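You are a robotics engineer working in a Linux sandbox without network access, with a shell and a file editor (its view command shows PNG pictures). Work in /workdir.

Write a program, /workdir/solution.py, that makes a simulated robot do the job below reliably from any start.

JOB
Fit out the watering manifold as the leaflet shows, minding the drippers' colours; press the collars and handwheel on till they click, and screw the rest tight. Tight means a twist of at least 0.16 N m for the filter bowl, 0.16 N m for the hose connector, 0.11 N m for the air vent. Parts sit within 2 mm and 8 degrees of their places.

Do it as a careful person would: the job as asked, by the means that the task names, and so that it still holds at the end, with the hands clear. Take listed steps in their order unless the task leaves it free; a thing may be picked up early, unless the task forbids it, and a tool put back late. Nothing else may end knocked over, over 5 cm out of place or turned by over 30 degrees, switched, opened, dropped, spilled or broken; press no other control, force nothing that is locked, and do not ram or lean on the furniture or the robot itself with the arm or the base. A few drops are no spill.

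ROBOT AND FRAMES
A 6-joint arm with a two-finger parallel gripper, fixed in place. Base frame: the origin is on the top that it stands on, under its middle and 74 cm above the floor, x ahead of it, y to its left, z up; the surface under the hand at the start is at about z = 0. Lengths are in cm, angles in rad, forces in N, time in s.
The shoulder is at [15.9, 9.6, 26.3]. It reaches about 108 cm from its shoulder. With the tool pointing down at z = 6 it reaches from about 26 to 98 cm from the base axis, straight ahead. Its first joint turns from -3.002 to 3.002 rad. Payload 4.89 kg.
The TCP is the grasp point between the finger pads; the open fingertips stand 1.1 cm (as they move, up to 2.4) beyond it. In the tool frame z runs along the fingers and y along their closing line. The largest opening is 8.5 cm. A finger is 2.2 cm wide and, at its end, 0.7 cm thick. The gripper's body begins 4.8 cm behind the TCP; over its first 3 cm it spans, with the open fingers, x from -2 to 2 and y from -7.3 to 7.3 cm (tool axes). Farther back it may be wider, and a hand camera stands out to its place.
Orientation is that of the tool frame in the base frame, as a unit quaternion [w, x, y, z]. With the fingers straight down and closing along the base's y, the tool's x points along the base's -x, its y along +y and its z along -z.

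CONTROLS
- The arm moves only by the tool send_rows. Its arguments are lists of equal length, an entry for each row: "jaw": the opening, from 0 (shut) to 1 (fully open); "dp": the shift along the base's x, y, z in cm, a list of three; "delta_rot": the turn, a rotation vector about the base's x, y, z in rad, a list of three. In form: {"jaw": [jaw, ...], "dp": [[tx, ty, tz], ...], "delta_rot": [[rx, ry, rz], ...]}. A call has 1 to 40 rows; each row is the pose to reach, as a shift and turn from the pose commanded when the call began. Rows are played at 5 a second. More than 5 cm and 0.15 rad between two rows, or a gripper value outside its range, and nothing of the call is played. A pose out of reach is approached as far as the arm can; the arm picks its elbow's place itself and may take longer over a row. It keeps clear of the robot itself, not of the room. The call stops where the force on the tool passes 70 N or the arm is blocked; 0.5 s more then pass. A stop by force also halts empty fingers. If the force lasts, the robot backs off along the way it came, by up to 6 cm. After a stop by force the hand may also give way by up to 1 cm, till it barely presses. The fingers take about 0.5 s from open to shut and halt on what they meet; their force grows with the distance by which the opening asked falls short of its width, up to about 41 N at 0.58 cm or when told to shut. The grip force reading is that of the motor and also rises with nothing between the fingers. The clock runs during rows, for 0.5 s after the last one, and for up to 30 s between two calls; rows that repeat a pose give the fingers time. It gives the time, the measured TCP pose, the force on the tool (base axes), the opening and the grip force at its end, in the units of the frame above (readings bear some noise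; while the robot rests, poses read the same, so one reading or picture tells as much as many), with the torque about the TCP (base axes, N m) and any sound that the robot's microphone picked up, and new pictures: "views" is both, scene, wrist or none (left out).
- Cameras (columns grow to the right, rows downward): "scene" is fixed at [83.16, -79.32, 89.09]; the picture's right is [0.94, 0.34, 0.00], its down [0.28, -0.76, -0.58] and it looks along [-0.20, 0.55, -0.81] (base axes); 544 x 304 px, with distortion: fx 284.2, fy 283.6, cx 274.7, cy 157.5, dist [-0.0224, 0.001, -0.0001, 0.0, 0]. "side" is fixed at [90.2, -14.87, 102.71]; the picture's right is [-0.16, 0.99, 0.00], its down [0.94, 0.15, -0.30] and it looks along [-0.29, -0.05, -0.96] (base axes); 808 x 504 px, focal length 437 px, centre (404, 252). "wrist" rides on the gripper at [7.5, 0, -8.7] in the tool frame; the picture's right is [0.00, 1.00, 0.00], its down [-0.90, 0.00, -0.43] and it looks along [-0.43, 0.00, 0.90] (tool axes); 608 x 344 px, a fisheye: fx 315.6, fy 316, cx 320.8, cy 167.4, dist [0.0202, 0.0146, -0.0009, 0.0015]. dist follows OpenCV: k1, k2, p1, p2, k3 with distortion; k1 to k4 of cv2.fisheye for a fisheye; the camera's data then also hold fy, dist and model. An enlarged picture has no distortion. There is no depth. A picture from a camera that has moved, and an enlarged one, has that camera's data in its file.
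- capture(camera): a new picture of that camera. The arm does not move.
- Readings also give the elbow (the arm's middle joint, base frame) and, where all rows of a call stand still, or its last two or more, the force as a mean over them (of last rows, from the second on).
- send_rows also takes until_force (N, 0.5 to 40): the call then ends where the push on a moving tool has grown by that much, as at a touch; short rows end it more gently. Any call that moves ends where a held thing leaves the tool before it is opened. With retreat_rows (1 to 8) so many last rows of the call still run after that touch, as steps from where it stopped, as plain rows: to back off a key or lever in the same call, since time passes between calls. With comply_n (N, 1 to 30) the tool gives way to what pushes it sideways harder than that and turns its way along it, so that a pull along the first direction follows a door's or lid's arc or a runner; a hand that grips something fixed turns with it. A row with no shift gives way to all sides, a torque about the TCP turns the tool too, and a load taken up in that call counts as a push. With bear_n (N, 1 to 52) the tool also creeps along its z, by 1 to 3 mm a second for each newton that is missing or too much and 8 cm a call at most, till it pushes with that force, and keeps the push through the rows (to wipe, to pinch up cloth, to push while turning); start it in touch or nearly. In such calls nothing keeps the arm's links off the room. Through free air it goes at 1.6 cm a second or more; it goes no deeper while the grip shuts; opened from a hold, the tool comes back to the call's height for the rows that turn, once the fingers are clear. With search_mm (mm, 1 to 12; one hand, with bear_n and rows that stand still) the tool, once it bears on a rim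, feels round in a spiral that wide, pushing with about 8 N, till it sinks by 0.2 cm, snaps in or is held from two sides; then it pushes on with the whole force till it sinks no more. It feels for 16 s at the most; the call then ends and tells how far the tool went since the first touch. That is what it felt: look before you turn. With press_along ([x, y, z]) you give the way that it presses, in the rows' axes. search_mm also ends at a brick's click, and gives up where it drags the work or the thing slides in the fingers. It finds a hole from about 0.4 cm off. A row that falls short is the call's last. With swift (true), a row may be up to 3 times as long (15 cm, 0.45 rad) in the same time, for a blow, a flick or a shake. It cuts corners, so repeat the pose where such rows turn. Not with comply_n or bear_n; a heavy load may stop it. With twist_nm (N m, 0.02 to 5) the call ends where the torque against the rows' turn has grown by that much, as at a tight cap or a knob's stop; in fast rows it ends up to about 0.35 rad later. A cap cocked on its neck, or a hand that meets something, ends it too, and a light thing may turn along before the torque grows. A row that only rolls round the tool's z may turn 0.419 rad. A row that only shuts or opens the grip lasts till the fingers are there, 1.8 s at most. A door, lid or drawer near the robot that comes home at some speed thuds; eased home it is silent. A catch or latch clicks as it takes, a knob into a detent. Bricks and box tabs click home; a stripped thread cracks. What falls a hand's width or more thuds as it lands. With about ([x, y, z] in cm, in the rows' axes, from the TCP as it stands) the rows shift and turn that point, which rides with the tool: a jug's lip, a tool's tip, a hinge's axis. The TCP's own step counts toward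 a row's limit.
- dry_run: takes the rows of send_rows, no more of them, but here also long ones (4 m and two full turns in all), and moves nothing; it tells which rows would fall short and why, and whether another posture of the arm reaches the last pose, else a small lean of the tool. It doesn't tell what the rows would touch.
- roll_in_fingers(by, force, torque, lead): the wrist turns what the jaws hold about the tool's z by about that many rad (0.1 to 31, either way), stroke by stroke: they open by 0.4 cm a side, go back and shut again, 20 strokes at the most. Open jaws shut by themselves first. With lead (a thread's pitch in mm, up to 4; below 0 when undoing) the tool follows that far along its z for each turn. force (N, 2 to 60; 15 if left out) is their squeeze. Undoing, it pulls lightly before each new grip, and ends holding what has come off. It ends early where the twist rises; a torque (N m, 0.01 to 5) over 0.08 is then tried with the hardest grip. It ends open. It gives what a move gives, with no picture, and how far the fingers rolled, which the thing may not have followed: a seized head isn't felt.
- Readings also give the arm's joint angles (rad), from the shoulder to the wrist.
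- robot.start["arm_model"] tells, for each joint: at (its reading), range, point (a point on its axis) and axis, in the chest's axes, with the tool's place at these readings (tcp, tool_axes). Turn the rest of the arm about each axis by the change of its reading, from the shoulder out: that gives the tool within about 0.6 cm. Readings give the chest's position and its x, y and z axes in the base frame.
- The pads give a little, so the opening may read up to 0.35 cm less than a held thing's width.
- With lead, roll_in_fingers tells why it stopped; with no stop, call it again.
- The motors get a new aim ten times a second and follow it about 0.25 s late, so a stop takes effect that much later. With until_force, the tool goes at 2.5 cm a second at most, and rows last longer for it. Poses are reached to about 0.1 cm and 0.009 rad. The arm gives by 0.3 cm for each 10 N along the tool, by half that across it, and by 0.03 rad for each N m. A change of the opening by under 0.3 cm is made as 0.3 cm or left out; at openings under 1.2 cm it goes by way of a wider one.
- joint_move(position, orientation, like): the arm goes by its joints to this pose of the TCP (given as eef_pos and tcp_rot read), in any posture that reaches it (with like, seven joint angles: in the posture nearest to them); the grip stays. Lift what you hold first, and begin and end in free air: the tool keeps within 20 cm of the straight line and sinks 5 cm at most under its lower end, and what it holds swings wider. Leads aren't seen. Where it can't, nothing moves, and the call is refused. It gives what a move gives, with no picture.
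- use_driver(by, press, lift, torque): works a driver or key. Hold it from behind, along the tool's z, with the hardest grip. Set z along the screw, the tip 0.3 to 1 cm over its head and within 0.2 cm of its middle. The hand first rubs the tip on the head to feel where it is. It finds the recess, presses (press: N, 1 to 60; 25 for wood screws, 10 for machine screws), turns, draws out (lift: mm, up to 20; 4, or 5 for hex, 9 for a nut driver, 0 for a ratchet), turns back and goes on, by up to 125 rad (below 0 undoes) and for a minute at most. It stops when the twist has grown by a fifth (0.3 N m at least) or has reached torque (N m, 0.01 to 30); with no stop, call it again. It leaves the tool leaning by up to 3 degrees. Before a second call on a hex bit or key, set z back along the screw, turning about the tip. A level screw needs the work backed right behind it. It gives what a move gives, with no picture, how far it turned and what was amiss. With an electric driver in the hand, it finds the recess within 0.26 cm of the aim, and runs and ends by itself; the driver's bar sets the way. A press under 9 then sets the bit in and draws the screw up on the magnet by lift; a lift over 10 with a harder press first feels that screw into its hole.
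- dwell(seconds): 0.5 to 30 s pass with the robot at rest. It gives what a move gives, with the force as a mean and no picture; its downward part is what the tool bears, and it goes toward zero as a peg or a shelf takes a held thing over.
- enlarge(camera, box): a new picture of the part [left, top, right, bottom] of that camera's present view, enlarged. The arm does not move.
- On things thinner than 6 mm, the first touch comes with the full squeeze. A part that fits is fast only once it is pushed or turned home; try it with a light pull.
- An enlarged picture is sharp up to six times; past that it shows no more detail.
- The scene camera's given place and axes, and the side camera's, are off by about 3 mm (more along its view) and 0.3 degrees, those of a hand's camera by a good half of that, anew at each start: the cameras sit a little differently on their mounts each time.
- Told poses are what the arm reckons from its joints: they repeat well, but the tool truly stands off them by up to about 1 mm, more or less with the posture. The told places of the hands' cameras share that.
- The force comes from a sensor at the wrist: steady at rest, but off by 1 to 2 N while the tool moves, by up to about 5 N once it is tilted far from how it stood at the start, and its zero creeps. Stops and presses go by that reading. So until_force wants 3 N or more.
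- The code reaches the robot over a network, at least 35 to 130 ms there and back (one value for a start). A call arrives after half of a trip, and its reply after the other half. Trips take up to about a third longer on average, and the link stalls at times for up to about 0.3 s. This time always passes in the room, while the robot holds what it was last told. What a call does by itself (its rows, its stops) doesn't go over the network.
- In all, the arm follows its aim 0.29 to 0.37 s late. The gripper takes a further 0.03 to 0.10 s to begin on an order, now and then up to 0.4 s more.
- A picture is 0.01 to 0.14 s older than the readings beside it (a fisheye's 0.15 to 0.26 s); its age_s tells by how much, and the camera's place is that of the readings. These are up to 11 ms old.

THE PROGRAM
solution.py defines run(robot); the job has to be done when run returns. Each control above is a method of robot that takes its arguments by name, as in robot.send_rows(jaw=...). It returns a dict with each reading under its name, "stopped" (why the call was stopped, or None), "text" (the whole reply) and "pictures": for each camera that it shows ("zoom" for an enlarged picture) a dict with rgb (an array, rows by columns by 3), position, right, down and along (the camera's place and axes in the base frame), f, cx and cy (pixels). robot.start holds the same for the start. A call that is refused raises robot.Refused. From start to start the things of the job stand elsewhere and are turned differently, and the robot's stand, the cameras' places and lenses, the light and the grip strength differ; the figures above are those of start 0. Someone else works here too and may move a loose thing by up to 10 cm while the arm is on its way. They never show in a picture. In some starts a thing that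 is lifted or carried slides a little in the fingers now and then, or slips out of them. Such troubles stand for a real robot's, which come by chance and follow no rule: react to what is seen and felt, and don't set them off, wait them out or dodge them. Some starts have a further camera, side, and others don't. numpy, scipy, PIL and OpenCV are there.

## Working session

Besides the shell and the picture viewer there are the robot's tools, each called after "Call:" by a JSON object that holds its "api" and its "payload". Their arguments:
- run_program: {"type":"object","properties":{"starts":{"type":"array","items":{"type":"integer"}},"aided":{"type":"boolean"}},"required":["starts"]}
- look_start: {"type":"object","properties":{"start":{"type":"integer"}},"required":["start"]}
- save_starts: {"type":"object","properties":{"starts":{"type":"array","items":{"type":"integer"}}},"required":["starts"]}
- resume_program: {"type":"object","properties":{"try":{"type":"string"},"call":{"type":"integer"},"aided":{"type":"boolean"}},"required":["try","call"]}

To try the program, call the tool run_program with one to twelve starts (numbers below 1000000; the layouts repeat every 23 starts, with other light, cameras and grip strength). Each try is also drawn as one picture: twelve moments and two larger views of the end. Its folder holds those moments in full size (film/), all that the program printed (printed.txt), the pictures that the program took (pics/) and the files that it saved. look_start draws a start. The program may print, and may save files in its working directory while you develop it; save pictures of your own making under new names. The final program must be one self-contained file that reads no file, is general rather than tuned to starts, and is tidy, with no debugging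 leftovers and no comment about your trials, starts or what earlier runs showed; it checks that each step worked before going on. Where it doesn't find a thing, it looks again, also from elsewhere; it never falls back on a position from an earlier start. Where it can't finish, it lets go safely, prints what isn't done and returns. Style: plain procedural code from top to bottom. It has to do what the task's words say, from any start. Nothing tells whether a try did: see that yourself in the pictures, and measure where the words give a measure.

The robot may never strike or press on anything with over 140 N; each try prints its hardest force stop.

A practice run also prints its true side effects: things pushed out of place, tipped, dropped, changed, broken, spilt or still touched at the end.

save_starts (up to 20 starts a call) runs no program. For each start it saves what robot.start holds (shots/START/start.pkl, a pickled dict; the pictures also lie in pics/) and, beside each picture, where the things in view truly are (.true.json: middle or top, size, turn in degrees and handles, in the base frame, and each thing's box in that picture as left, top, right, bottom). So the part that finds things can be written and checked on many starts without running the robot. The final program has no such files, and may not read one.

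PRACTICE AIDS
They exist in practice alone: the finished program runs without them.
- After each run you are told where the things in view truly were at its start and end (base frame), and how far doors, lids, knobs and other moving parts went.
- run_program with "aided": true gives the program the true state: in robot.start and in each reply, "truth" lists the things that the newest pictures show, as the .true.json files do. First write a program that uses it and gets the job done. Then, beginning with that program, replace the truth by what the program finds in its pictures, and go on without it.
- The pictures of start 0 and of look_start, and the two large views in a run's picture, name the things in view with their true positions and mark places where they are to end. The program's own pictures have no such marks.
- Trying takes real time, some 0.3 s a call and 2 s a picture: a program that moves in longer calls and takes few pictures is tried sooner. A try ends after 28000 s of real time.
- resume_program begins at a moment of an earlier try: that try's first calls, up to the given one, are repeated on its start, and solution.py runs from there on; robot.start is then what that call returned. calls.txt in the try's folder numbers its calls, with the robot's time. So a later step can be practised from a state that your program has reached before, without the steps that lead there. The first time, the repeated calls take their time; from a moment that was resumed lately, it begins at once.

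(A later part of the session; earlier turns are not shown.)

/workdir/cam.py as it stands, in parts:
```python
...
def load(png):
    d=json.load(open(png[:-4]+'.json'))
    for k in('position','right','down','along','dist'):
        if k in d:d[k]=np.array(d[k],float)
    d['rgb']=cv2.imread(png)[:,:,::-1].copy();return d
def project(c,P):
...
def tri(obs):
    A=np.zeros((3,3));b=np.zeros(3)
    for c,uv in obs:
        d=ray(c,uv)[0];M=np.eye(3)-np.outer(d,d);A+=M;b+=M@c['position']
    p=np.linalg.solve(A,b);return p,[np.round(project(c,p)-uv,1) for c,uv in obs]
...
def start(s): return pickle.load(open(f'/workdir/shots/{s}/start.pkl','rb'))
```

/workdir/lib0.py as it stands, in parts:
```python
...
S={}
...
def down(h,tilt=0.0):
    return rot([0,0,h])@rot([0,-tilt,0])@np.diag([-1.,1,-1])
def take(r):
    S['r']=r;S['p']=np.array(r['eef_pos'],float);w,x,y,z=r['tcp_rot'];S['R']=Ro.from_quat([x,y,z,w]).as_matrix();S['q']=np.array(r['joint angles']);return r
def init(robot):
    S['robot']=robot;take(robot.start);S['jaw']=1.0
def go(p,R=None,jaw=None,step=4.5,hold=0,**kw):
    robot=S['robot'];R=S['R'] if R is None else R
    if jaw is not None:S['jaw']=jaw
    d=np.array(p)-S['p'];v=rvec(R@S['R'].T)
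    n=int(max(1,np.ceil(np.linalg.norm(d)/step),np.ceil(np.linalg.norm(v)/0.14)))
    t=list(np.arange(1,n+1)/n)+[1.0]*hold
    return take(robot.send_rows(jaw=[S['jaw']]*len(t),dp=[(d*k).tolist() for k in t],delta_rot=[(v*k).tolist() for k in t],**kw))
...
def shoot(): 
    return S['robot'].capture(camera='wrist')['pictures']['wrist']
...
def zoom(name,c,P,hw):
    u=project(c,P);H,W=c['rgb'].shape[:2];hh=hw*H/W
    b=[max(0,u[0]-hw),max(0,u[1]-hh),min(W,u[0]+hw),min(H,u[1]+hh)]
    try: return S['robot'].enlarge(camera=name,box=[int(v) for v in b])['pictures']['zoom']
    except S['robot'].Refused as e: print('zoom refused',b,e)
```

View /workdir/pics/m.png

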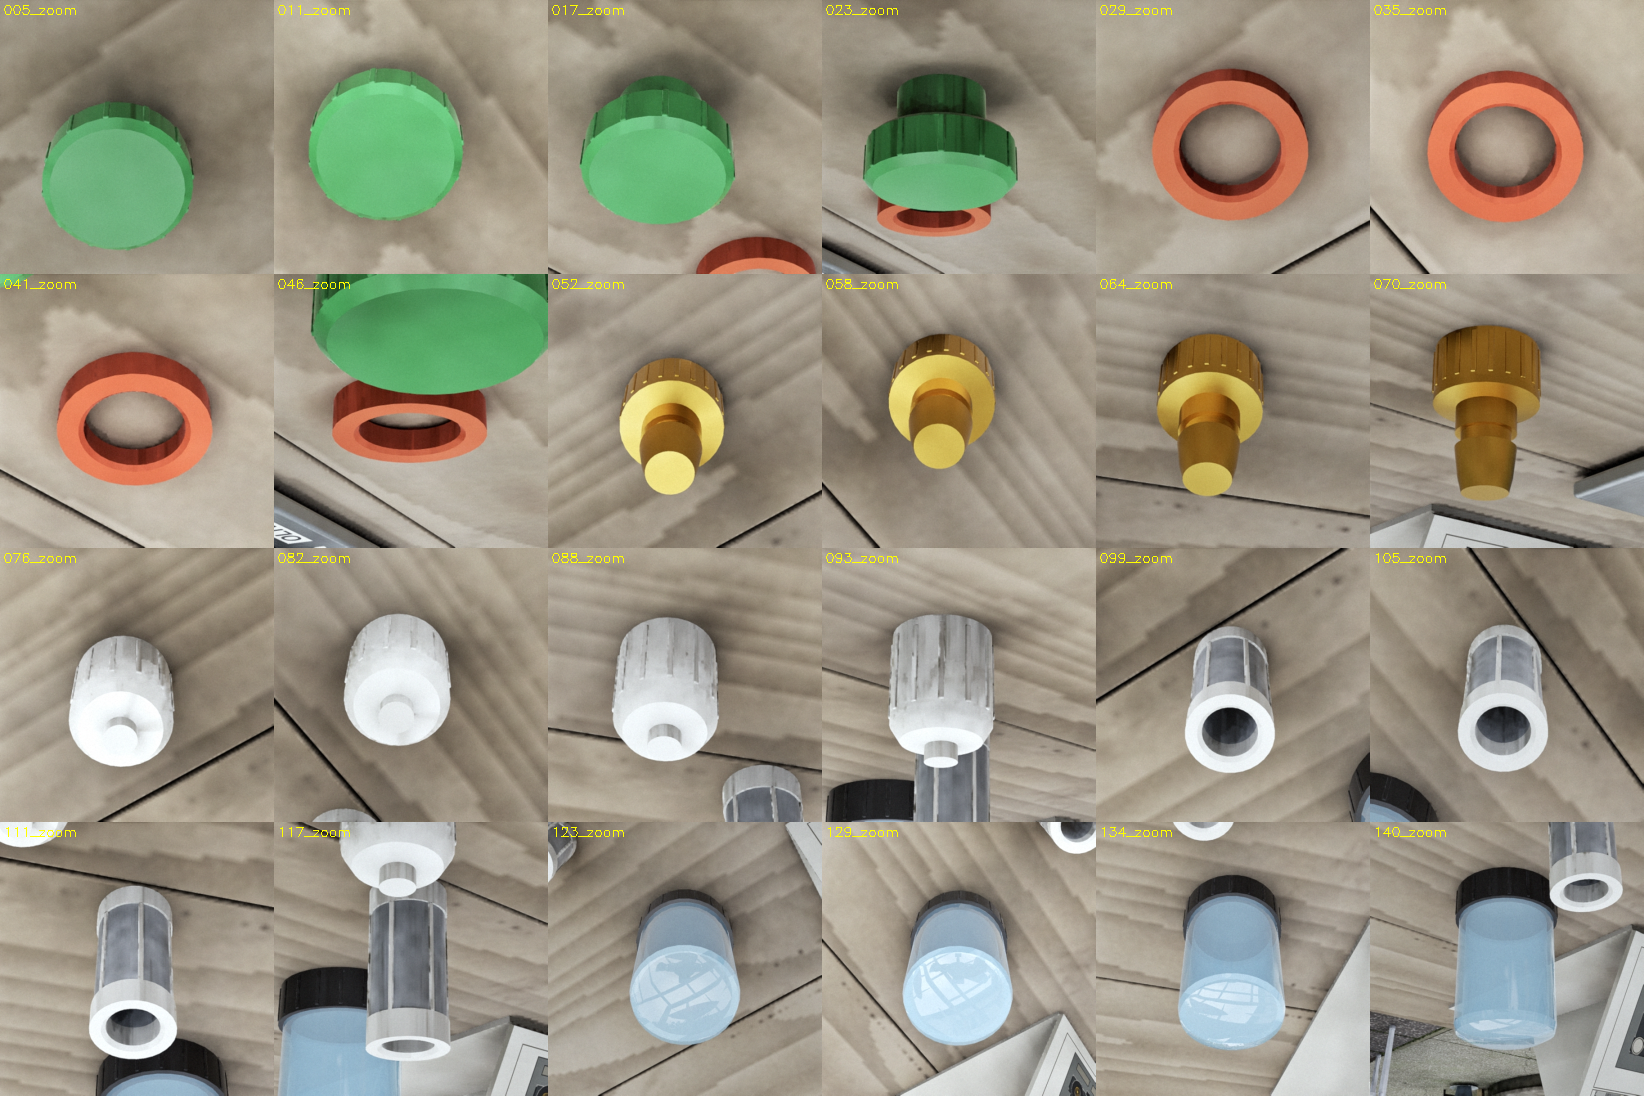

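```bash
cd /workdir; python3 - <<'E'
from cam import *
np.set_printoptions(precision=2,suppress=True)
a=np.radians(-39);M=np.array([70.7,-32.3,0]);A=np.array([[np.cos(a),np.sin(a),0],[-np.sin(a),np.cos(a),0],[0,0,1]])
def T(name,ids,pts,rad,run='runs/008_start4',sc=0.8139,tile=494.7,loc=True):
    obs=[(load(f'{run}/pics/{i:03d}_zoom.png'),np.mod(np.array(p,float),tile)/sc) for i,p in zip(ids,pts)]
    p,e=tri(obs);c=obs[0][0]
    print(name,A@(p-M) if loc else p,'r',round(rad/sc/c['f']*((p-c['position'])@c['along']),2),np.abs(e).max())
I=(14,17,21)
T('inlet top',I,[(242,271),(743,277),(1244,266)],42);T('inlet sh',I,[(243,243),(744,232),(1243,240)],60)
I=(24,28,31)
T('valve',I,[(245,743),(748,742),(1245,746)],60);T('spindle',I,[(245,769),(748,782),(1246,773)],15)
I=(35,38,42)
T('spigot',I,[(259,1281),(742,1306),(1226,1282)],28);T('r3',I,[(258,1248),(742,1256),(1231,1249)],55);T('r2',I,[(257,1232),(743,1232),(1230,1233)],90);T('r1',I,[(257,1208),(742,1195),(1230,1210)],115)
I=(45,49,52)
T('vent top',I,[(252,1755),(743,1763),(1238,1754)],27);T('vent sh',I,[(251,1730),(742,1727),(1238,1730)],46)
I=(56,59,63)
T('mint',I,[(213,2162),(850,2243),(1336,2309)],52);T('basil',I,[(198,2353),(633,2245),(1206,2152)],47)
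T('corner',(14,17,21),[(400,90),(859,268),(1210,346)],1)
T('corner',(45,49,52),[(372,1799),(631,1760),(1056,1668)],1)
T('label',(56,59),[(68,2016),(932,2003)],1);T('label',(56,59),[(116,2022),(927,2046)],1);T('label',(56,59),[(112,2168),(760,2048)],1)
k=dict(sc=0.9,tile=547)
T('olive',(77,80,84),[(226,964),(698,843),(1327,746)],56,**k)
k['loc']=False
T('drip tip',(89,92,96),[(196,1366),(843,1376),(1443,1401)],9,**k)
T('collar top',(99,103,106),[(273,1951),(824,1968),(1373,1979)],133,**k)
T('collar hole',(99,103,106),[(273,1954),(824,1971),(1373,1982)],64,**k)
k=dict(sc=0.45,tile=274,loc=False,run='runs/009_start12')
T('wheel',(5,11,17,23),[(118,186),(386,157),(658,178),(941,188)],67,**k)
T('seal',(29,35,41,46),[(1230,150),(1505,153),(134,429),(410,433)],78,**k)
T('conn',(52,58,64,70),[(670,472),(939,446),(1207,479),(1484,492)],25,**k)
T('conn sh',(52,58,64,70),[(672,427),(942,403),(1211,412),(1486,402)],52,**k)
T('vent',(76,82,88,93),[(122,739),(397,717),(664,748),(941,762)],17,**k)
T('screen',(99,105,111,117),[(1230,733),(1503,733),(133,1029),(408,1047)],45,**k)
T('bowl',(123,129,134,140),[(685,995),(958,996),(1232,1012),(1504,1032)],55,**k)
E
```

```text
inlet top [-10.48   3.87   5.02] r 0.84 2.0
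inlet sh [-10.49   3.88   3.65] r 1.28 2.0
valve [-4.57  3.92  4.07] r 1.25 1.1
spindle [-4.58  3.92  5.31] r 0.3 1.1
spigot [2.83 4.21 6.8 ] r 0.54 1.4
r3 [2.82 4.17 5.37] r 1.14 1.4
r2 [2.82 4.17 4.58] r 1.93 0.5
r1 [2.82 4.18 3.29] r 2.61 1.0
vent top [10.5   4.05  4.93] r 0.55 2.3
vent sh [10.51  4.05  3.78] r 0.98 1.5
mint [-10.43  -3.51   4.59] r 0.97 0.6
basil [-6.23 -3.47  4.59] r 0.97 2.4
corner [-13.4    7.15   1.02] r 0.02 1.9
corner [13.37  7.35  1.06] r 0.03 2.8
label [-12.08  -6.81   1.23] r 0.02 1.2
label [-12.07  -5.83   1.2 ] r 0.02 2.8
label [-8.71 -5.78  1.14] r 0.02 1.1
olive [10.55 -3.36  4.59] r 1.04 4.1
drip tip [49.87  2.99  3.12] r 0.24 78.0
collar top [ 51.13 -12.04   1.63] r 1.4 4.5
collar hole [ 51.13 -12.04   1.67] r 0.67 4.3
wheel [ 39.2  -18.65   2.73] r 1.54 9.4
seal [ 36.87 -11.51   1.  ] r 1.86 9.8
conn [51.97 -5.21  4.24] r 0.59 12.7
conn sh [51.97 -5.19  1.83] r 1.37 10.9
vent [58.81 -9.93  3.54] r 0.38 9.2
screen [59.4  -3.84  5.23] r 1.18 11.0
bowl [63.06  3.85  7.57] r 2.32 5.4
```

```bash
cd /workdir; cat > ba.py <<'E'
from cam import *
from scipy.optimize import least_squares
from scipy.spatial.transform import Rotation as Ro
np.set_printoptions(precision=3,suppress=True,linewidth=200)
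def rot(v): return Ro.from_rotvec(v).as_matrix()
# profile: outer list bottom->top, bore list (bottom->top)
def samples(outer,bore,eye,n=48,rims=None):
    V=np.array(list(outer)+list(bore),float);no=len(outer)
    th=np.arange(n)*2*np.pi/n;I=[];T=[];K=[]
    for i in range(len(V)):
        if rims is not None and i not in rims: continue
        I+=[i]*n;T+=list(th);K+=[0]*n
    az=np.arctan2(eye[1],eye[0]);d=np.hypot(eye[0],eye[1])
    for i in range(no-1):
        dr,dz=V[i+1]-V[i]
        if dz>0.25:
            c=(V[i,0]+(eye[2]-V[i,1])*dr/dz)/d
            if abs(c)<0.9:
                m=max(2,int(dz/0.2))
                for s in(1,-1): I+=list(i+(np.arange(m)+.5)/m);T+=[az+s*np.arccos(c)]*m;K+=[1]*m
    I,T,K=np.array(I,float),np.array(T),np.array(K)
    P=pts(V,I,T);Tn=np.where(K[:,None]==1,pts(V,I+.01,T)-P,pts(V,I,T+.01)-P);Tn/=np.linalg.norm(Tn,axis=1)[:,None]
    D=eye-P;D/=np.linalg.norm(D,axis=1)[:,None]
    Q=P[:,None]+D[:,None]*np.geomspace(.06,10,40)[:,None];r=np.hypot(Q[...,0],Q[...,1]);z=Q[...,2]
    ins=r<np.interp(z,V[:no,1]+np.arange(no)*1e-6,V[:no,0],left=0,right=0)-.01
    if len(bore): ins&=r>np.interp(z,V[no:,1],V[no:,0])+.01
    ok=~ins.any(1)
    return I[ok],T[ok],Tn[ok]
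def pts(V,I,T):
    k=np.arange(len(V));r=np.interp(I,k,V[:,0]);return np.c_[r*np.cos(T),r*np.sin(T),np.interp(I,k,V[:,1])]
def edges(c,P,Tn,reach):
    if 'img' not in c: c['img']=cv2.GaussianBlur(c['rgb'].astype(np.float32),(0,0),0.8)
    u=project(c,P);t=project(c,P+.01*Tn)-u;t/=np.linalg.norm(t,axis=1)[:,None]+1e-9;n=np.c_[-t[:,1],t[:,0]]
    s=np.arange(-reach-1,reach+1.01,.5);v=0
    for k in(-1.5,0,1.5):
        q=(u[:,None]+n[:,None]*s[:,None]+k*t[:,None]).astype(np.float32);v=v+cv2.remap(c['img'],q[...,0]-.5,q[...,1]-.5,cv2.INTER_LINEAR,borderMode=cv2.BORDER_REPLICATE)/3
    g=np.linalg.norm(v[:,2:]-v[:,:-2],axis=2);s=s[1:-1]
    pk=(g[:,1:-1]>=g[:,2:])&(g[:,1:-1]>g[:,:-2]);sc=np.sqrt(g[:,1:-1])*pk*np.exp(-.5*(s[1:-1]/(.6*reach))**2);j=sc.argmax(1)+1;i=np.arange(len(u))
    a,b,d=g[i,j-1],g[i,j],g[i,j+1];o=s[j]+.25*(a-d)/np.minimum(a-2*b+d,-1e-6)
    H,W=c['rgb'].shape[:2];ok=(sc.max(1)>0)&(b>3)&(u[:,0]>5)&(u[:,0]<W-5)&(u[:,1]>5)&(u[:,1]<H-5)
    return u+n*np.clip(o,-reach-1,reach+1)[:,None],n,ok*np.minimum(b/12,1)
CT=np.array([[0,1,0],[-.9022,0,-.4313],[-.4313,0,.9022]])
def views(run,ids):
    out=[]
    for i in ids:
        c=load(f'{run}/pics/{i:03d}_zoom.png');w=max(f for f in glob.glob(f'{run}/pics/*_wrist.png') if int(f.split('/')[-1][:3])<=i)
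        w=json.load(open(w[:-3]+'json'));c['W']=np.array([w['right'],w['down'],w['along']]).T;out.append(c)
    return out
def fixed(c,m,dp=0):
    R=c['W']@rot(m[3:6]/20)@c['W'].T;e=dict(c);e['position']=c['position']+c['W']@CT@m[:3]+dp
    for k in('right','down','along'):e[k]=R@c[k]
    return e
def bundle(objs,VS,iters=(14,9,6,4,3,2.5),out='pics/m.png',m0=np.zeros(6),sm=.2,cols=6,half=3.):
    # objs: dict name -> dict(outer,bore,xy,views,par=[(vertex,coord) tied groups])
    names=list(objs);nv=len(VS);x=[np.array(m0,float),np.zeros(3*nv)];sl={};k=6+3*nv
    for n in names:
        o=objs[n];V=np.array(o['outer']+o.get('bore',[]),float);o['ur'],o['ir']=np.unique(V[:,0],return_inverse=True);o['uz'],o['iz']=np.unique(V[:,1],return_inverse=True)
        v=np.r_[o['xy'],o['ur'],o['uz']];x.append(v);sl[n]=slice(k,k+len(v));k+=len(v)
    x=np.concatenate(x);x0=x.copy();sg=np.full(len(x),.3);sg[:6]=sm;sg[6:6+3*nv]=.03
    def geo(x,n):
        o=objs[n];v=x[sl[n]];nr=len(o['ur']);return np.r_[v[:2],0],np.c_[v[2:2+nr][o['ir']],v[2+nr:][o['iz']]]
    for reach in iters:
        E=[]
        for n in names:
            o=objs[n];C,V=geo(x,n);no=len(o['outer'])
            for j in o['views']:
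                c=fixed(VS[j],x[:6],x[6+3*j:9+3*j]);I,T,Tn=samples(V[:no],V[no:],c['position']-C,rims=o.get('rims'))
                u,nn,w=edges(c,pts(V,I,T)+C,Tn,reach);VS[j]['img']=c['img'];E.append((n,j,I,T,u,nn,w))
        def res(x):
            r=[]
            for n,j,I,T,u,nn,w in E:
                C,V=geo(x,n);c=fixed(VS[j],x[:6],x[6+3*j:9+3*j]);r.append(w*((project(c,pts(V,I,T)+C)-u)*nn).sum(1))
            return np.concatenate(r)
        for it in range(3):
            r=res(x)
            if it==0: J=np.array([(res(x+1e-3*e)-r)/1e-3 for e in np.eye(len(x))]).T
            w=1/(1+(r/(reach/4))**2)/4
            x=x-np.linalg.solve(J.T@(J*w[:,None])+np.diag(1/sg**2),J.T@(w*r)+(x-x0)/sg**2)
    print('mount',x[:6],'rms',np.median(np.abs(r[r!=0])),'viewoff',np.std(x[6:6+3*nv].reshape(-1,3),0))
    ims=[]
    for n in names:
        C,V=geo(x,n);print(n,C[:2],[tuple(np.round(v,2).tolist()) for v in V])
    for n,j,I,T,u,nn,w in E:
        C,V=geo(x,n);c=fixed(VS[j],x[:6],x[6+3*j:9+3*j]);im=c['rgb'][:,:,::-1].copy()
        for p in project(c,pts(V,I,T)+C): cv2.circle(im,(int(p[0]*8-4),int(p[1]*8-4)),10,(255,0,255),-1,cv2.LINE_AA,3)
        q=project(c,pts(V,I,T)+C);m=(q.min(0)+q.max(0))/2;h=(q.max(0)-q.min(0)).max()*.55
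        ims.append(cv2.resize(cv2.getRectSubPix(im,(int(2*h),)*2,tuple(m)),(250,250),interpolation=cv2.INTER_AREA))
    while len(ims)%cols: ims.append(ims[0]*0)
    cv2.imwrite(out,np.vstack([np.hstack(ims[i:i+cols]) for i in range(0,len(ims),cols)]))
    return x,{n:geo(x,n) for n in names}
E
cat > ba2.py <<'E'
from ba import *
ids=[5,11,17,23,29,35,41,46,52,58,64,70,76,82,88,93,99,105,111,117,123,129,134,140]
VS=views('runs/009_start12',ids)
o=dict(seal=dict(outer=[(1.85,0),(1.85,.8)],bore=[(1.2,0),(1.2,.68),(1.35,.8)],xy=[36.82,-11.5],views=[4,5,6]),
screen=dict(outer=[(1.15,0),(1.15,.7),(1.1,.701),(1.1,4.3),(1.15,4.301),(1.15,5)],bore=[(.72,4.3),(.72,5)],xy=[59.32,-3.82],views=[16,17,18],rims=[0,1,4,5,7]),
wheel=dict(outer=[(1.1,0),(1.1,1.3),(1.8,1.3),(1.8,2.25),(1.55,2.55)],xy=[39.15,-18.65],views=[0,1,2,3]),
conn=dict(outer=[(1.35,0),(1.35,1.6),(.78,1.9),(.78,2.5),(.65,2.55),(.65,2.75),(.78,2.8),(.59,4.05)],xy=[51.92,-5.2],views=[8,9,10,11]),
vent=dict(outer=[(1.2,0),(1.2,2.4),(1.,2.9),(.38,3.),(.38,3.35)],xy=[58.76,-9.93],views=[12,13,14,15]),
bowl=dict(outer=[(2.55,0),(2.55,1.5),(2.35,1.6),(2.35,7.5),(2.1,7.8)],xy=[63.,3.87],views=[20,21,22,23]))
x,g=bundle({k:o[k] for k in('seal','screen')},VS,iters=(22,16,10,6,4))
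bundle(o,VS,m0=x[:6],iters=(12,9,6,4,3,2.5))
E
time python3 ba2.py
```

```text
mount [ 0.157  0.033  0.094  0.003  0.051 -0.075] rms 0.4355846453935747 viewoff [0.003 0.004 0.005]
seal [ 36.79  -11.503] [(1.86, 0.1), (1.86, 0.78), (1.19, 0.1), (1.19, 0.29), (1.23, 0.78)]
screen [59.309 -3.845] [(1.19, 0.19), (1.19, 0.19), (1.13, 0.81), (1.13, 4.3), (1.19, 4.31), (1.19, 4.98), (0.74, 4.3), (0.74, 4.98)]
mount [ 0.233  0.059  0.046  0.001  0.035 -0.05 ] rms 0.17904950494411984 viewoff [0.007 0.009 0.009]
seal [ 36.781 -11.499] [(1.88, 0.02), (1.88, 0.81), (1.24, 0.02), (1.24, 0.69), (1.36, 0.81)]
screen [59.304 -3.838] [(1.19, 0.07), (1.19, 0.97), (1.13, 0.7), (1.13, 4.3), (1.19, 4.22), (1.19, 4.9), (0.74, 4.3), (0.74, 4.9)]
wheel [ 39.141 -18.666] [(1.09, 0.02), (1.09, 1.4), (1.78, 1.4), (1.78, 2.29), (1.58, 2.49)]
conn [51.874 -5.21 ] [(1.39, 0.04), (1.39, 1.62), (0.79, 1.72), (0.79, 2.42), (0.65, 2.42), (0.65, 2.74), (0.79, 2.81), (0.6, 4.0)]
vent [58.722 -9.946] [(1.24, 0.02), (1.24, 2.39), (0.99, 2.79), (0.4, 2.89), (0.4, 3.29)]
bowl [62.988  3.927] [(2.57, 0.09), (2.57, 1.66), (2.38, 1.67), (2.38, 7.12), (2.25, 7.55)]
real	0m3.810s
user	0m4.382s
sys	0m0.315s
```

View /workdir/pics/m.png

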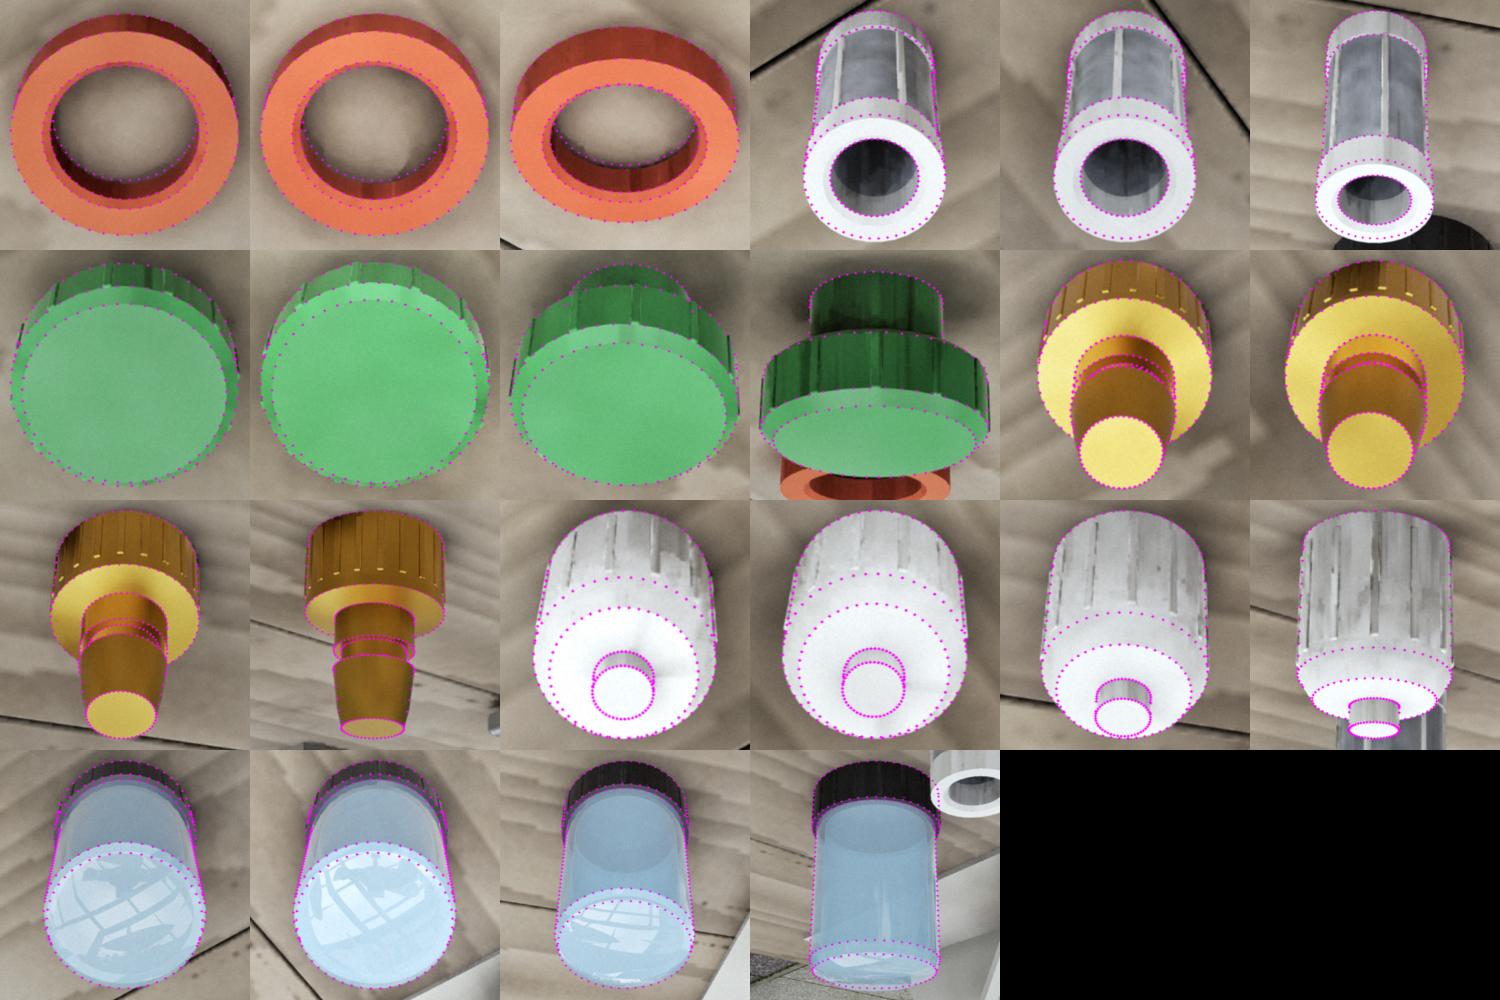

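```bash
cd /workdir; cat > ba1.py <<'E'
from ba import *
ids=[14,17,21,24,28,31,35,38,42,45,49,52,56,59,63,66,70,73,77,80,84,89,92,96,99,103,106]
VS=views('runs/008_start4',ids)
a=np.radians(-39);M=np.array([70.7,-32.3]);A=np.array([[np.cos(a),np.sin(a)],[-np.sin(a),np.cos(a)]])
L=lambda x,y:M+np.array([x,y])@A
o=dict(inlet=dict(outer=[(1.28,3.4),(1.28,3.65),(.9,3.66),(.84,5.0)],xy=L(-10.48,3.88),views=[0,1,2],rims=[1,3]),
valve=dict(outer=[(1.28,3.5),(1.28,4.0),(1.2,4.08),(.4,4.081),(.4,5.2),(.3,5.3)],xy=L(-4.57,3.92),views=[3,4,5],rims=[1,2,3,4,5]),
head=dict(outer=[(2.6,3.0),(2.6,3.3),(1.93,3.301),(1.93,4.58),(1.15,4.581),(1.15,5.37),(.68,5.371),(.68,6.6),(.54,6.8)],xy=L(2.82,4.17),views=[6,7,8],rims=[1,2,3,4,5,6,7,8]),
vent=dict(outer=[(.98,3.6),(.98,3.78),(.62,3.781),(.55,4.93)],xy=L(10.5,4.05),views=[9,10,11],rims=[1,3]),
collar=dict(outer=[(1.38,0),(1.38,1.6)],bore=[(.67,1.3),(.67,1.6)],xy=[51.13,-12.04],views=[24,25,26],rims=[0,1,3]))
for i in range(6):
    o[f'p{i}']=dict(outer=[(1.08,3.7),(1.08,4.4),(.97,4.6)],bore=[(.5,4.45),(.65,4.6)],xy=L(-10.43+4.2*i,-3.5+.028*i),views=[12+i//2*3+k for k in range(3)],rims=[1,2,3,4])
x,g=bundle(o,VS,iters=(7,6,4,3,2.5))
P=np.array([g[f'p{i}'][0][:2] for i in range(6)]);c=P.mean(0);d=np.linalg.svd(P-c)[2][0];d*=np.sign(d@A[0]);B=np.array([d,[-d[1],d[0]]])
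print(np.degrees(np.arctan2(d[1],d[0])),c,B@(c-M))
for n in g: print(n,B@(g[n][0][:2]-c))
o={}
for i,xy in enumerate([(48.3,1.9),(50.7,5.6),(51.9,-.4)]):
    o[f'd{i}']=dict(outer=[(.85,1.6),(.85,1.85),(.6,1.86),(.6,3.5),(.45,3.7),(.25,3.71),(.25,4.1),(.36,4.11),(.2,4.8)],xy=xy,views=[0,1,2])
bundle(o,VS[21:24],m0=x[:6],sm=.001,iters=(9,7,6,4,3,2.5),out='pics/m2.png',cols=6)
a,b=cv2.imread('pics/m.png'),cv2.imread('pics/m2.png');cv2.imwrite('pics/m.png',np.vstack([a[:750],b[:250]]))
E
time python3 ba1.py
```

```text
mount [ 0.038 -0.103 -0.015  0.041  0.085  0.001] rms 0.2358810454298271 viewoff [0.014 0.008 0.014]
inlet [ 64.998 -22.683] [(1.3, 3.4), (1.3, 3.7), (0.91, 3.66), (0.83, 4.99)]
valve [ 69.617 -26.375] [(1.29, 3.5), (1.29, 3.93), (1.22, 4.04), (0.4, 4.13), (0.4, 5.13), (0.3, 5.24)]
head [ 75.541 -30.8  ] [(2.61, 3.0), (2.61, 3.44), (2.0, 3.52), (2.0, 4.62), (1.18, 4.71), (1.18, 5.23), (0.7, 5.37), (0.7, 6.59), (0.55, 6.75)]
vent [ 81.422 -35.766] [(1.0, 3.6), (1.0, 3.75), (0.62, 3.78), (0.53, 4.83)]
collar [ 51.126 -12.053] [(1.41, 0.0), (1.41, 1.61), (0.69, 1.3), (0.69, 1.61)]
p0 [ 60.391 -28.461] [(1.02, 3.7), (1.02, 4.21), (1.0, 4.51), (0.5, 4.5), (0.61, 4.51)]
p1 [ 63.688 -31.096] [(1.03, 3.7), (1.03, 4.29), (1.0, 4.51), (0.5, 4.51), (0.61, 4.51)]
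p2 [ 66.959 -33.716] [(1.07, 3.7), (1.07, 4.14), (1.0, 4.53), (0.5, 4.53), (0.61, 4.53)]
p3 [ 70.251 -36.346] [(1.02, 3.7), (1.02, 4.26), (1.0, 4.54), (0.5, 4.53), (0.61, 4.54)]
p4 [ 73.51  -38.941] [(1.02, 3.7), (1.02, 4.29), (1.0, 4.51), (0.5, 4.51), (0.59, 4.51)]
p5 [ 76.799 -41.567] [(1.02, 3.7), (1.02, 4.22), (1.0, 4.54), (0.5, 4.51), (0.61, 4.54)]
-38.61569901255673 [ 68.599 -35.021] [ 0.057 -3.437]
inlet [-10.514   7.393]
valve [-4.601  7.39 ]
head [2.79  7.631]
vent [10.484  7.42 ]
collar [-27.987   7.041]
p0 [-10.508   0.003]
p1 [-6.287  0.002]
p2 [-2.096 -0.004]
p3 [ 2.117 -0.005]
p4 [6.283 0.002]
p5 [10.492  0.003]
mount [ 0.038 -0.103 -0.015  0.041  0.085  0.001] rms 0.22224628823901288 viewoff [0.014 0.007 0.025]
d0 [48.293  1.843] [(0.86, 1.88), (0.86, 1.88), (0.62, 1.92), (0.62, 3.52), (0.46, 3.73), (0.24, 3.72), (0.24, 4.13), (0.34, 4.22), (0.2, 4.83)]
d1 [50.672  5.567] [(0.86, 1.86), (0.86, 1.86), (0.62, 1.89), (0.62, 3.53), (0.46, 3.71), (0.24, 3.7), (0.24, 4.12), (0.34, 4.21), (0.2, 4.81)]
d2 [51.848 -0.428] [(0.86, 1.88), (0.86, 1.88), (0.62, 1.91), (0.62, 3.5), (0.47, 3.73), (0.24, 3.72), (0.24, 4.11), (0.34, 4.22), (0.2, 4.83)]
real	0m4.541s
user	0m5.544s
sys	0m0.219s
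```

View /workdir/pics/m.png

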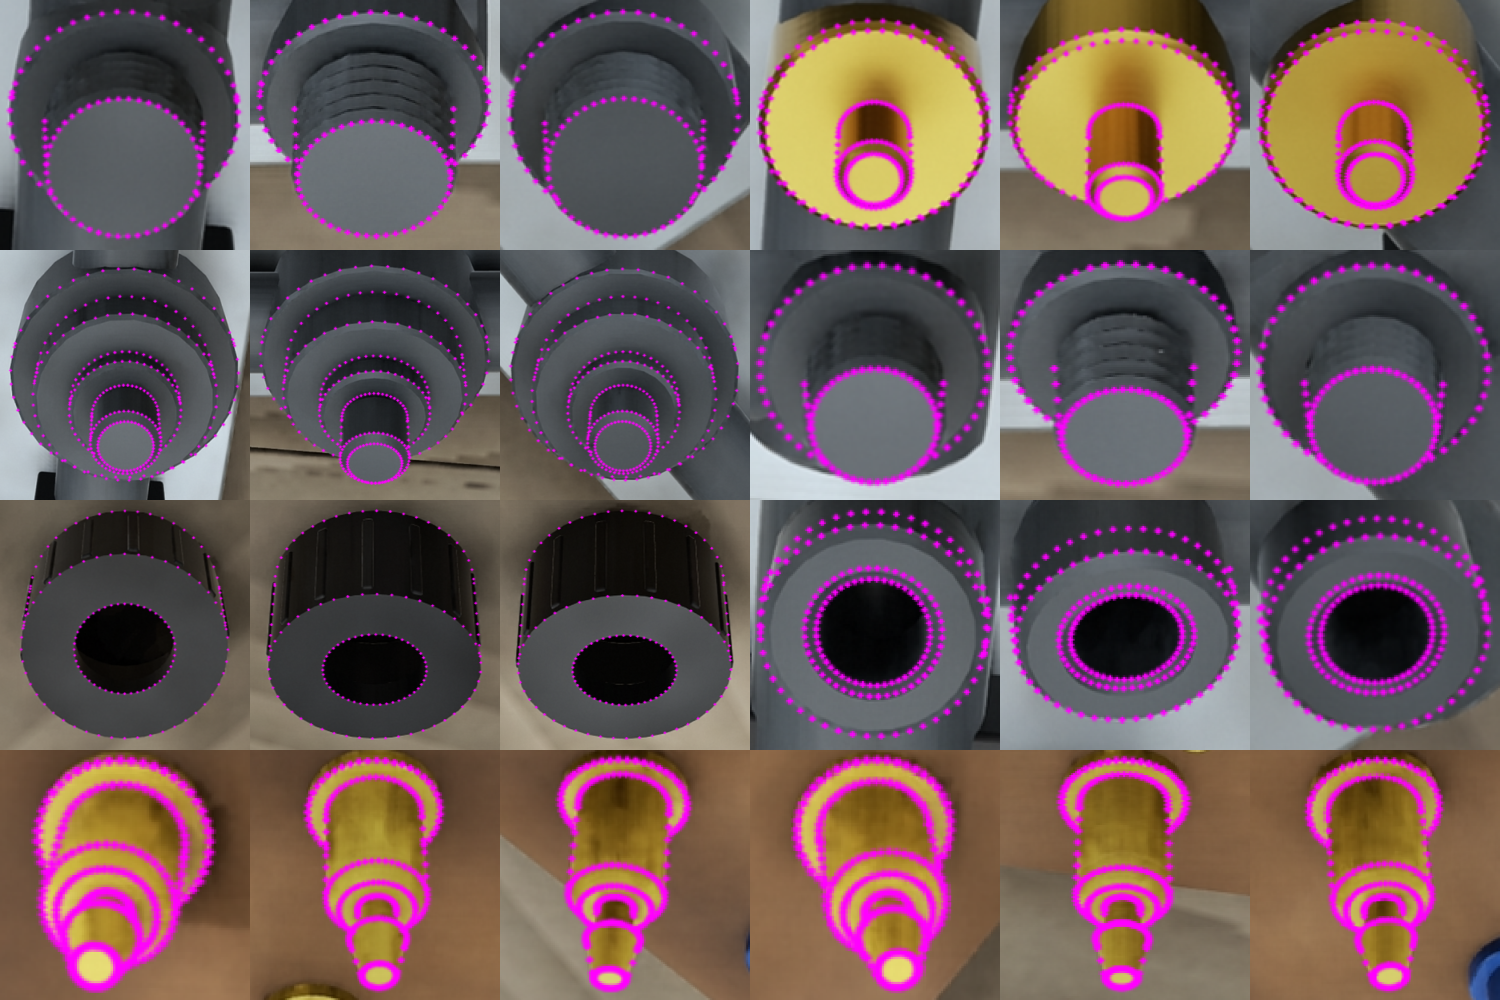

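```bash
cd /workdir; cat >> lib0.py <<'E'
def show(tag,r=None):
    r=r or S['r'];ex={k:v for k,v in r.items() if k not in('text','pictures','time_s','eef_pos','tcp_rot','wrist_force','moment','finger_gap','gripper_force','joint angles','elbow','chest position','chest axes','truth',"joints allow a turn about the tool's z of") and v is not None}
    print(tag,r['time_s'],r['eef_pos'],'F',r['wrist_force'],'M',r['moment'],'gap',r['finger_gap'],r['gripper_force'],ex)
def fine(p,R=None,jaw=None):
    go(p,R,jaw,hold=1)
    for k in range(3):
        if np.linalg.norm(S['p']-p)<.03: break
        go(p,R,hold=1)
def rel(d,n=1,hold=0,jaw=None,**kw):
    if jaw is not None:S['jaw']=jaw
    t=list(np.arange(1,n+1)/n)+[1.0]*hold
    return take(S['robot'].send_rows(jaw=[S['jaw']]*len(t),dp=[(np.array(d)*k).tolist() for k in t],delta_rot=[[0,0,0]]*len(t),**kw))
def tip(g): return 1.1+np.sqrt(32.5-(g/2-.6)**2)-4.38
def hand(hw=75,z=2.):
    c=shoot();return zoom('wrist',c,S['p']+S['R'][:,2]*z,hw)
E
cat lib0.py > solution.py; cat >> solution.py <<'E'
def run(robot):
    init(robot);sc=robot.start['pictures']['scene']
    a=np.radians(-38.6);c=np.array([68.599,-35.021]);A=np.array([[np.cos(a),np.sin(a)],[-np.sin(a),np.cos(a)]])
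    L=lambda x,y,z:np.r_[c+np.array([x,y])@A,z]
    go([58,-45,12],down(0.23))
    for g in (8.5,5,2.8,1.2,0):
        go([58,-45,4],down(0.23),jaw=g/8.5,hold=3)
        if g in(8.5,2.8): zoom('scene',sc,S['p']+[0,0,5],45)
        rel([0,0,-3.2],16,until_force=4);show(f'touch {g} {tip(g):.2f}');rel([0,0,2]);
    go([58,-45,12],down(1.8),jaw=2.8/8.5);go([58,-45,4],hold=2);zoom('scene',sc,S['p']+[0,0,6],55)
    go([58,-45,14],down(0))
    go([51.85,-.43,12],down(a),jaw=2.6/8.5);fine([51.85,-.43,2.05+2.42],down(a));show('at dripper')
    rel([0,0,0],hold=4,jaw=0);show('gripped')
    rel([0,0,1.5],6,hold=2);show('lifted');go([51.85,-.43,13]);hand()
    go(L(-10.5,0,13),down(a));fine(L(-10.5,0,5+1.45+2.42),down(a));hand()
    for k in range(9): rel([0,0,-.25],2,hold=1,until_force=15);show('ins')
    rel([0,0,0],hold=3,jaw=2.6/8.5);show('open');rel([0,0,6],3);hand(z=6)
    go([51.13,-12.05,13],jaw=4.5/8.5);fine([51.13,-12.05,.4+2.36],down(a));rel([0,0,0],hold=4,jaw=0);show('collar')
    go([51.13,-12.05,14]);hand()
    go(L(-10.5,0,14),down(a));fine(L(-10.5,0,8.2+2.76),down(a));hand()
    rel([0,0,-3],10,hold=1,until_force=6);show('on')
    for k in range(14):
        rel([0,0,-.25],2,hold=1);show('press')
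        if S['r']['wrist_force'][2]>45: break
    hand()
    rel([0,0,1.2],3);rel([0,0,0],hold=3,jaw=4/8.5);show('open');rel([0,0,6],3);hand(z=7)
    go(L(-15.5,3.5,10),jaw=0);go(L(-15.5,3.5,2.7));rel(np.r_[A[0]*2,0],10,until_force=12);show('push');rel(np.r_[-A[0]*2,4],3)
E
```

```text
(no output)
```

Call:
{"api": "run_program", "payload": {"starts": [4]}}

```text
start 4: the program ran to its end; ended at 113 s after 84 calls; force stops 0; side effects: none; picture: runs/010_start4/film.png
truly, at the start (base frame, cm): watering manifold middle [70.7, -32.3, 3.4], turned -39.0 degrees; blue dripper middle [51.9, -0.4, 2.7], turned -32.0 degrees; yellow dripper middle [48.3, 1.9, 2.7], turned -32.0 degrees; red dripper middle [44.8, 4.1, 2.7], turned -32.0 degrees; red dripper middle [47.1, 7.8, 2.7], turned -32.0 degrees; blue dripper middle [54.2, 3.3, 2.7], turned -32.0 degrees; yellow dripper middle [50.7, 5.6, 2.7], turned -32.0 degrees; filter seal middle [80.5, -50.9, 0.4], turned -64.0 degrees; filter screen middle [93.3, -34.7, 2.5], turned -41.0 degrees; locking collar middle [36.4, -14.5, 0.8], turned -53.0 degrees; locking collar middle [42.2, -21.7, 0.8], turned -38.0 degrees; locking collar middle [47.2, -25.9, 0.8], turned -65.0 degrees; locking collar middle [39.4, -6.1, 0.8], turned -80.0 degrees; locking collar middle [51.1, -12.0, 0.8], turned -56.0 degrees; locking collar middle [46.0, -15.4, 0.8], turned -11.0 degrees; filter bowl middle [98.0, -40.8, 3.9], turned -79.0 degrees
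truly, at the end (base frame, cm): watering manifold middle [70.7, -32.3, 3.4], turned -39.0 degrees; blue dripper middle [60.4, -28.4, 5.7], turned -35.0 degrees; yellow dripper middle [48.3, 1.9, 2.7], turned -32.0 degrees; red dripper middle [44.8, 4.1, 2.7], turned -32.0 degrees; red dripper middle [47.1, 7.8, 2.7], turned -32.0 degrees; blue dripper middle [54.2, 3.3, 2.7], turned -32.0 degrees; yellow dripper middle [50.7, 5.6, 2.7], turned -32.0 degrees; filter seal middle [80.5, -50.9, 0.4], turned -64.0 degrees; filter screen middle [93.3, -34.7, 2.5], turned -41.0 degrees; locking collar middle [36.4, -14.5, 0.8], turned -53.0 degrees; locking collar middle [42.2, -21.7, 0.8], turned -38.0 degrees; locking collar middle [47.2, -25.9, 0.8], turned -65.0 degrees; locking collar middle [39.4, -6.1, 0.8], turned -80.0 degrees; locking collar middle [49.6, -20.4, 0.8], turned -57.0 degrees; locking collar middle [46.0, -15.4, 0.8], turned -11.0 degrees; filter bowl middle [98.0, -40.8, 3.9], turned -79.0 degrees
] F [-0.7, -0.9, -0.4] M [0.14, -0.1, 0.02] gap 1.23 50.8 {}
ins 60.8 [60.42, -28.46, 7.64] F [-1.0, -1.0, 0.4] M [0.16, -0.12, 0.02] gap 1.23 50.7 {}
ins 62.2 [60.43, -28.49, 7.44] F [-1.0, 0.4, 3.2] M [0.02, -0.06, 0.01] gap 1.23 50.5 {}
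ins 63.5 [60.43, -28.49, 7.44] F [-2.4, 1.3, 7.4] M [0.05, -0.05, 0.02] gap 1.23 50.4 {}
ins 64.9 [60.44, -28.5, 7.44] F [-4.0, 2.3, 14.6] M [0.13, 0.1, 0.02] gap 1.23 50.8 {}
ins 66.3 [60.46, -28.51, 7.43] F [-5.0, 3.1, 19.3] M [0.12, 0.09, -0.01] gap 1.23 50.8 {}
open 68.5 [60.45, -28.51, 7.43] F [-0.7, 0.3, 0.0] M [-0.04, -0.1, 0.01] gap 2.6 0.0 {'mean force': [-0.56, 0.1, 0.15]}
collar 78.9 [51.13, -12.03, 2.71] F [-0.7, -1.2, -0.6] M [0.17, -0.08, 0.01] gap 0.0 41.0 {'mean force': [-0.6, -0.95, -0.64]}
on 88.8 [60.39, -28.49, 10.17] F [-0.7, -0.3, 1.0] M [0.07, -0.05, 0.0] gap 0.0 41.0 {'stopped': "stopped in row 5: the force on the tool changed by as much as was asked; the commanded pose now lies on the row's line, as far along as the tool got", 'stopped in row 5': "the force on the tool changed by as much as was asked; the commanded pose now lies on the row's line, as far along as the tool got"}
press 90.2 [60.4, -28.49, 10.16] F [-1.2, 0.2, 4.4] M [0.09, -0.01, 0.0] gap 0.0 41.0 {}
press 91.5 [60.43, -28.52, 10.15] F [-2.7, 1.5, 11.8] M [0.06, 0.01, 0.0] gap 0.0 40.5 {}
press 92.9 [60.42, -28.52, 10.14] F [-3.7, 2.0, 17.1] M [0.13, 0.02, 0.0] gap 0.0 40.7 {}
press 94.3 [60.46, -28.51, 10.18] F [-4.3, 2.5, 23.1] M [0.17, 0.07, 0.0] gap 0.0 40.2 {}
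press 95.6 [60.41, -28.5, 10.19] F [-6.3, 3.7, 31.9] M [0.19, 0.04, 0.03] gap 0.0 41.3 {}
press 97.0 [60.51, -28.56, 10.15] F [-4.1, 3.2, 34.2] M [0.18, 0.08, 0.01] gap 0.0 40.7 {}
press 98.4 [60.57, -28.63, 10.17] F [-3.5, 2.8, 40.2] M [0.12, 0.01, 0.0] gap 0.0 40.1 {}
press 99.7 [60.58, -28.68, 10.17] F [-4.1, 2.7, 44.8] M [0.17, -0.03, 0.01] gap 0.0 40.9 {}
press 101.1 [60.62, -28.68, 10.17] F [-4.0, 2.9, 49.2] M [0.1, 0.0, 0.01] gap 0.0 40.6 {}
open 105.3 [60.44, -28.53, 10.27] F [-0.3, -0.6, -0.1] M [0.09, -0.03, 0.0] gap 4.0 0.0 {'mean force': [-0.13, -0.55, -0.26]}
push 111.5 [59.4, -23.13, 2.65] F [-1.6, 0.3, -0.2] M [0.02, -0.15, -0.01] gap 0.0 40.4 {'stopped': "stopped in row 8: the force on the tool changed by as much as was asked; the commanded pose now lies on the row's line, as far along as the tool got", 'stopped in row 8': "the force on the tool changed by as much as was asked; the commanded pose now lies on the row's line, as far along as the tool got"}
```

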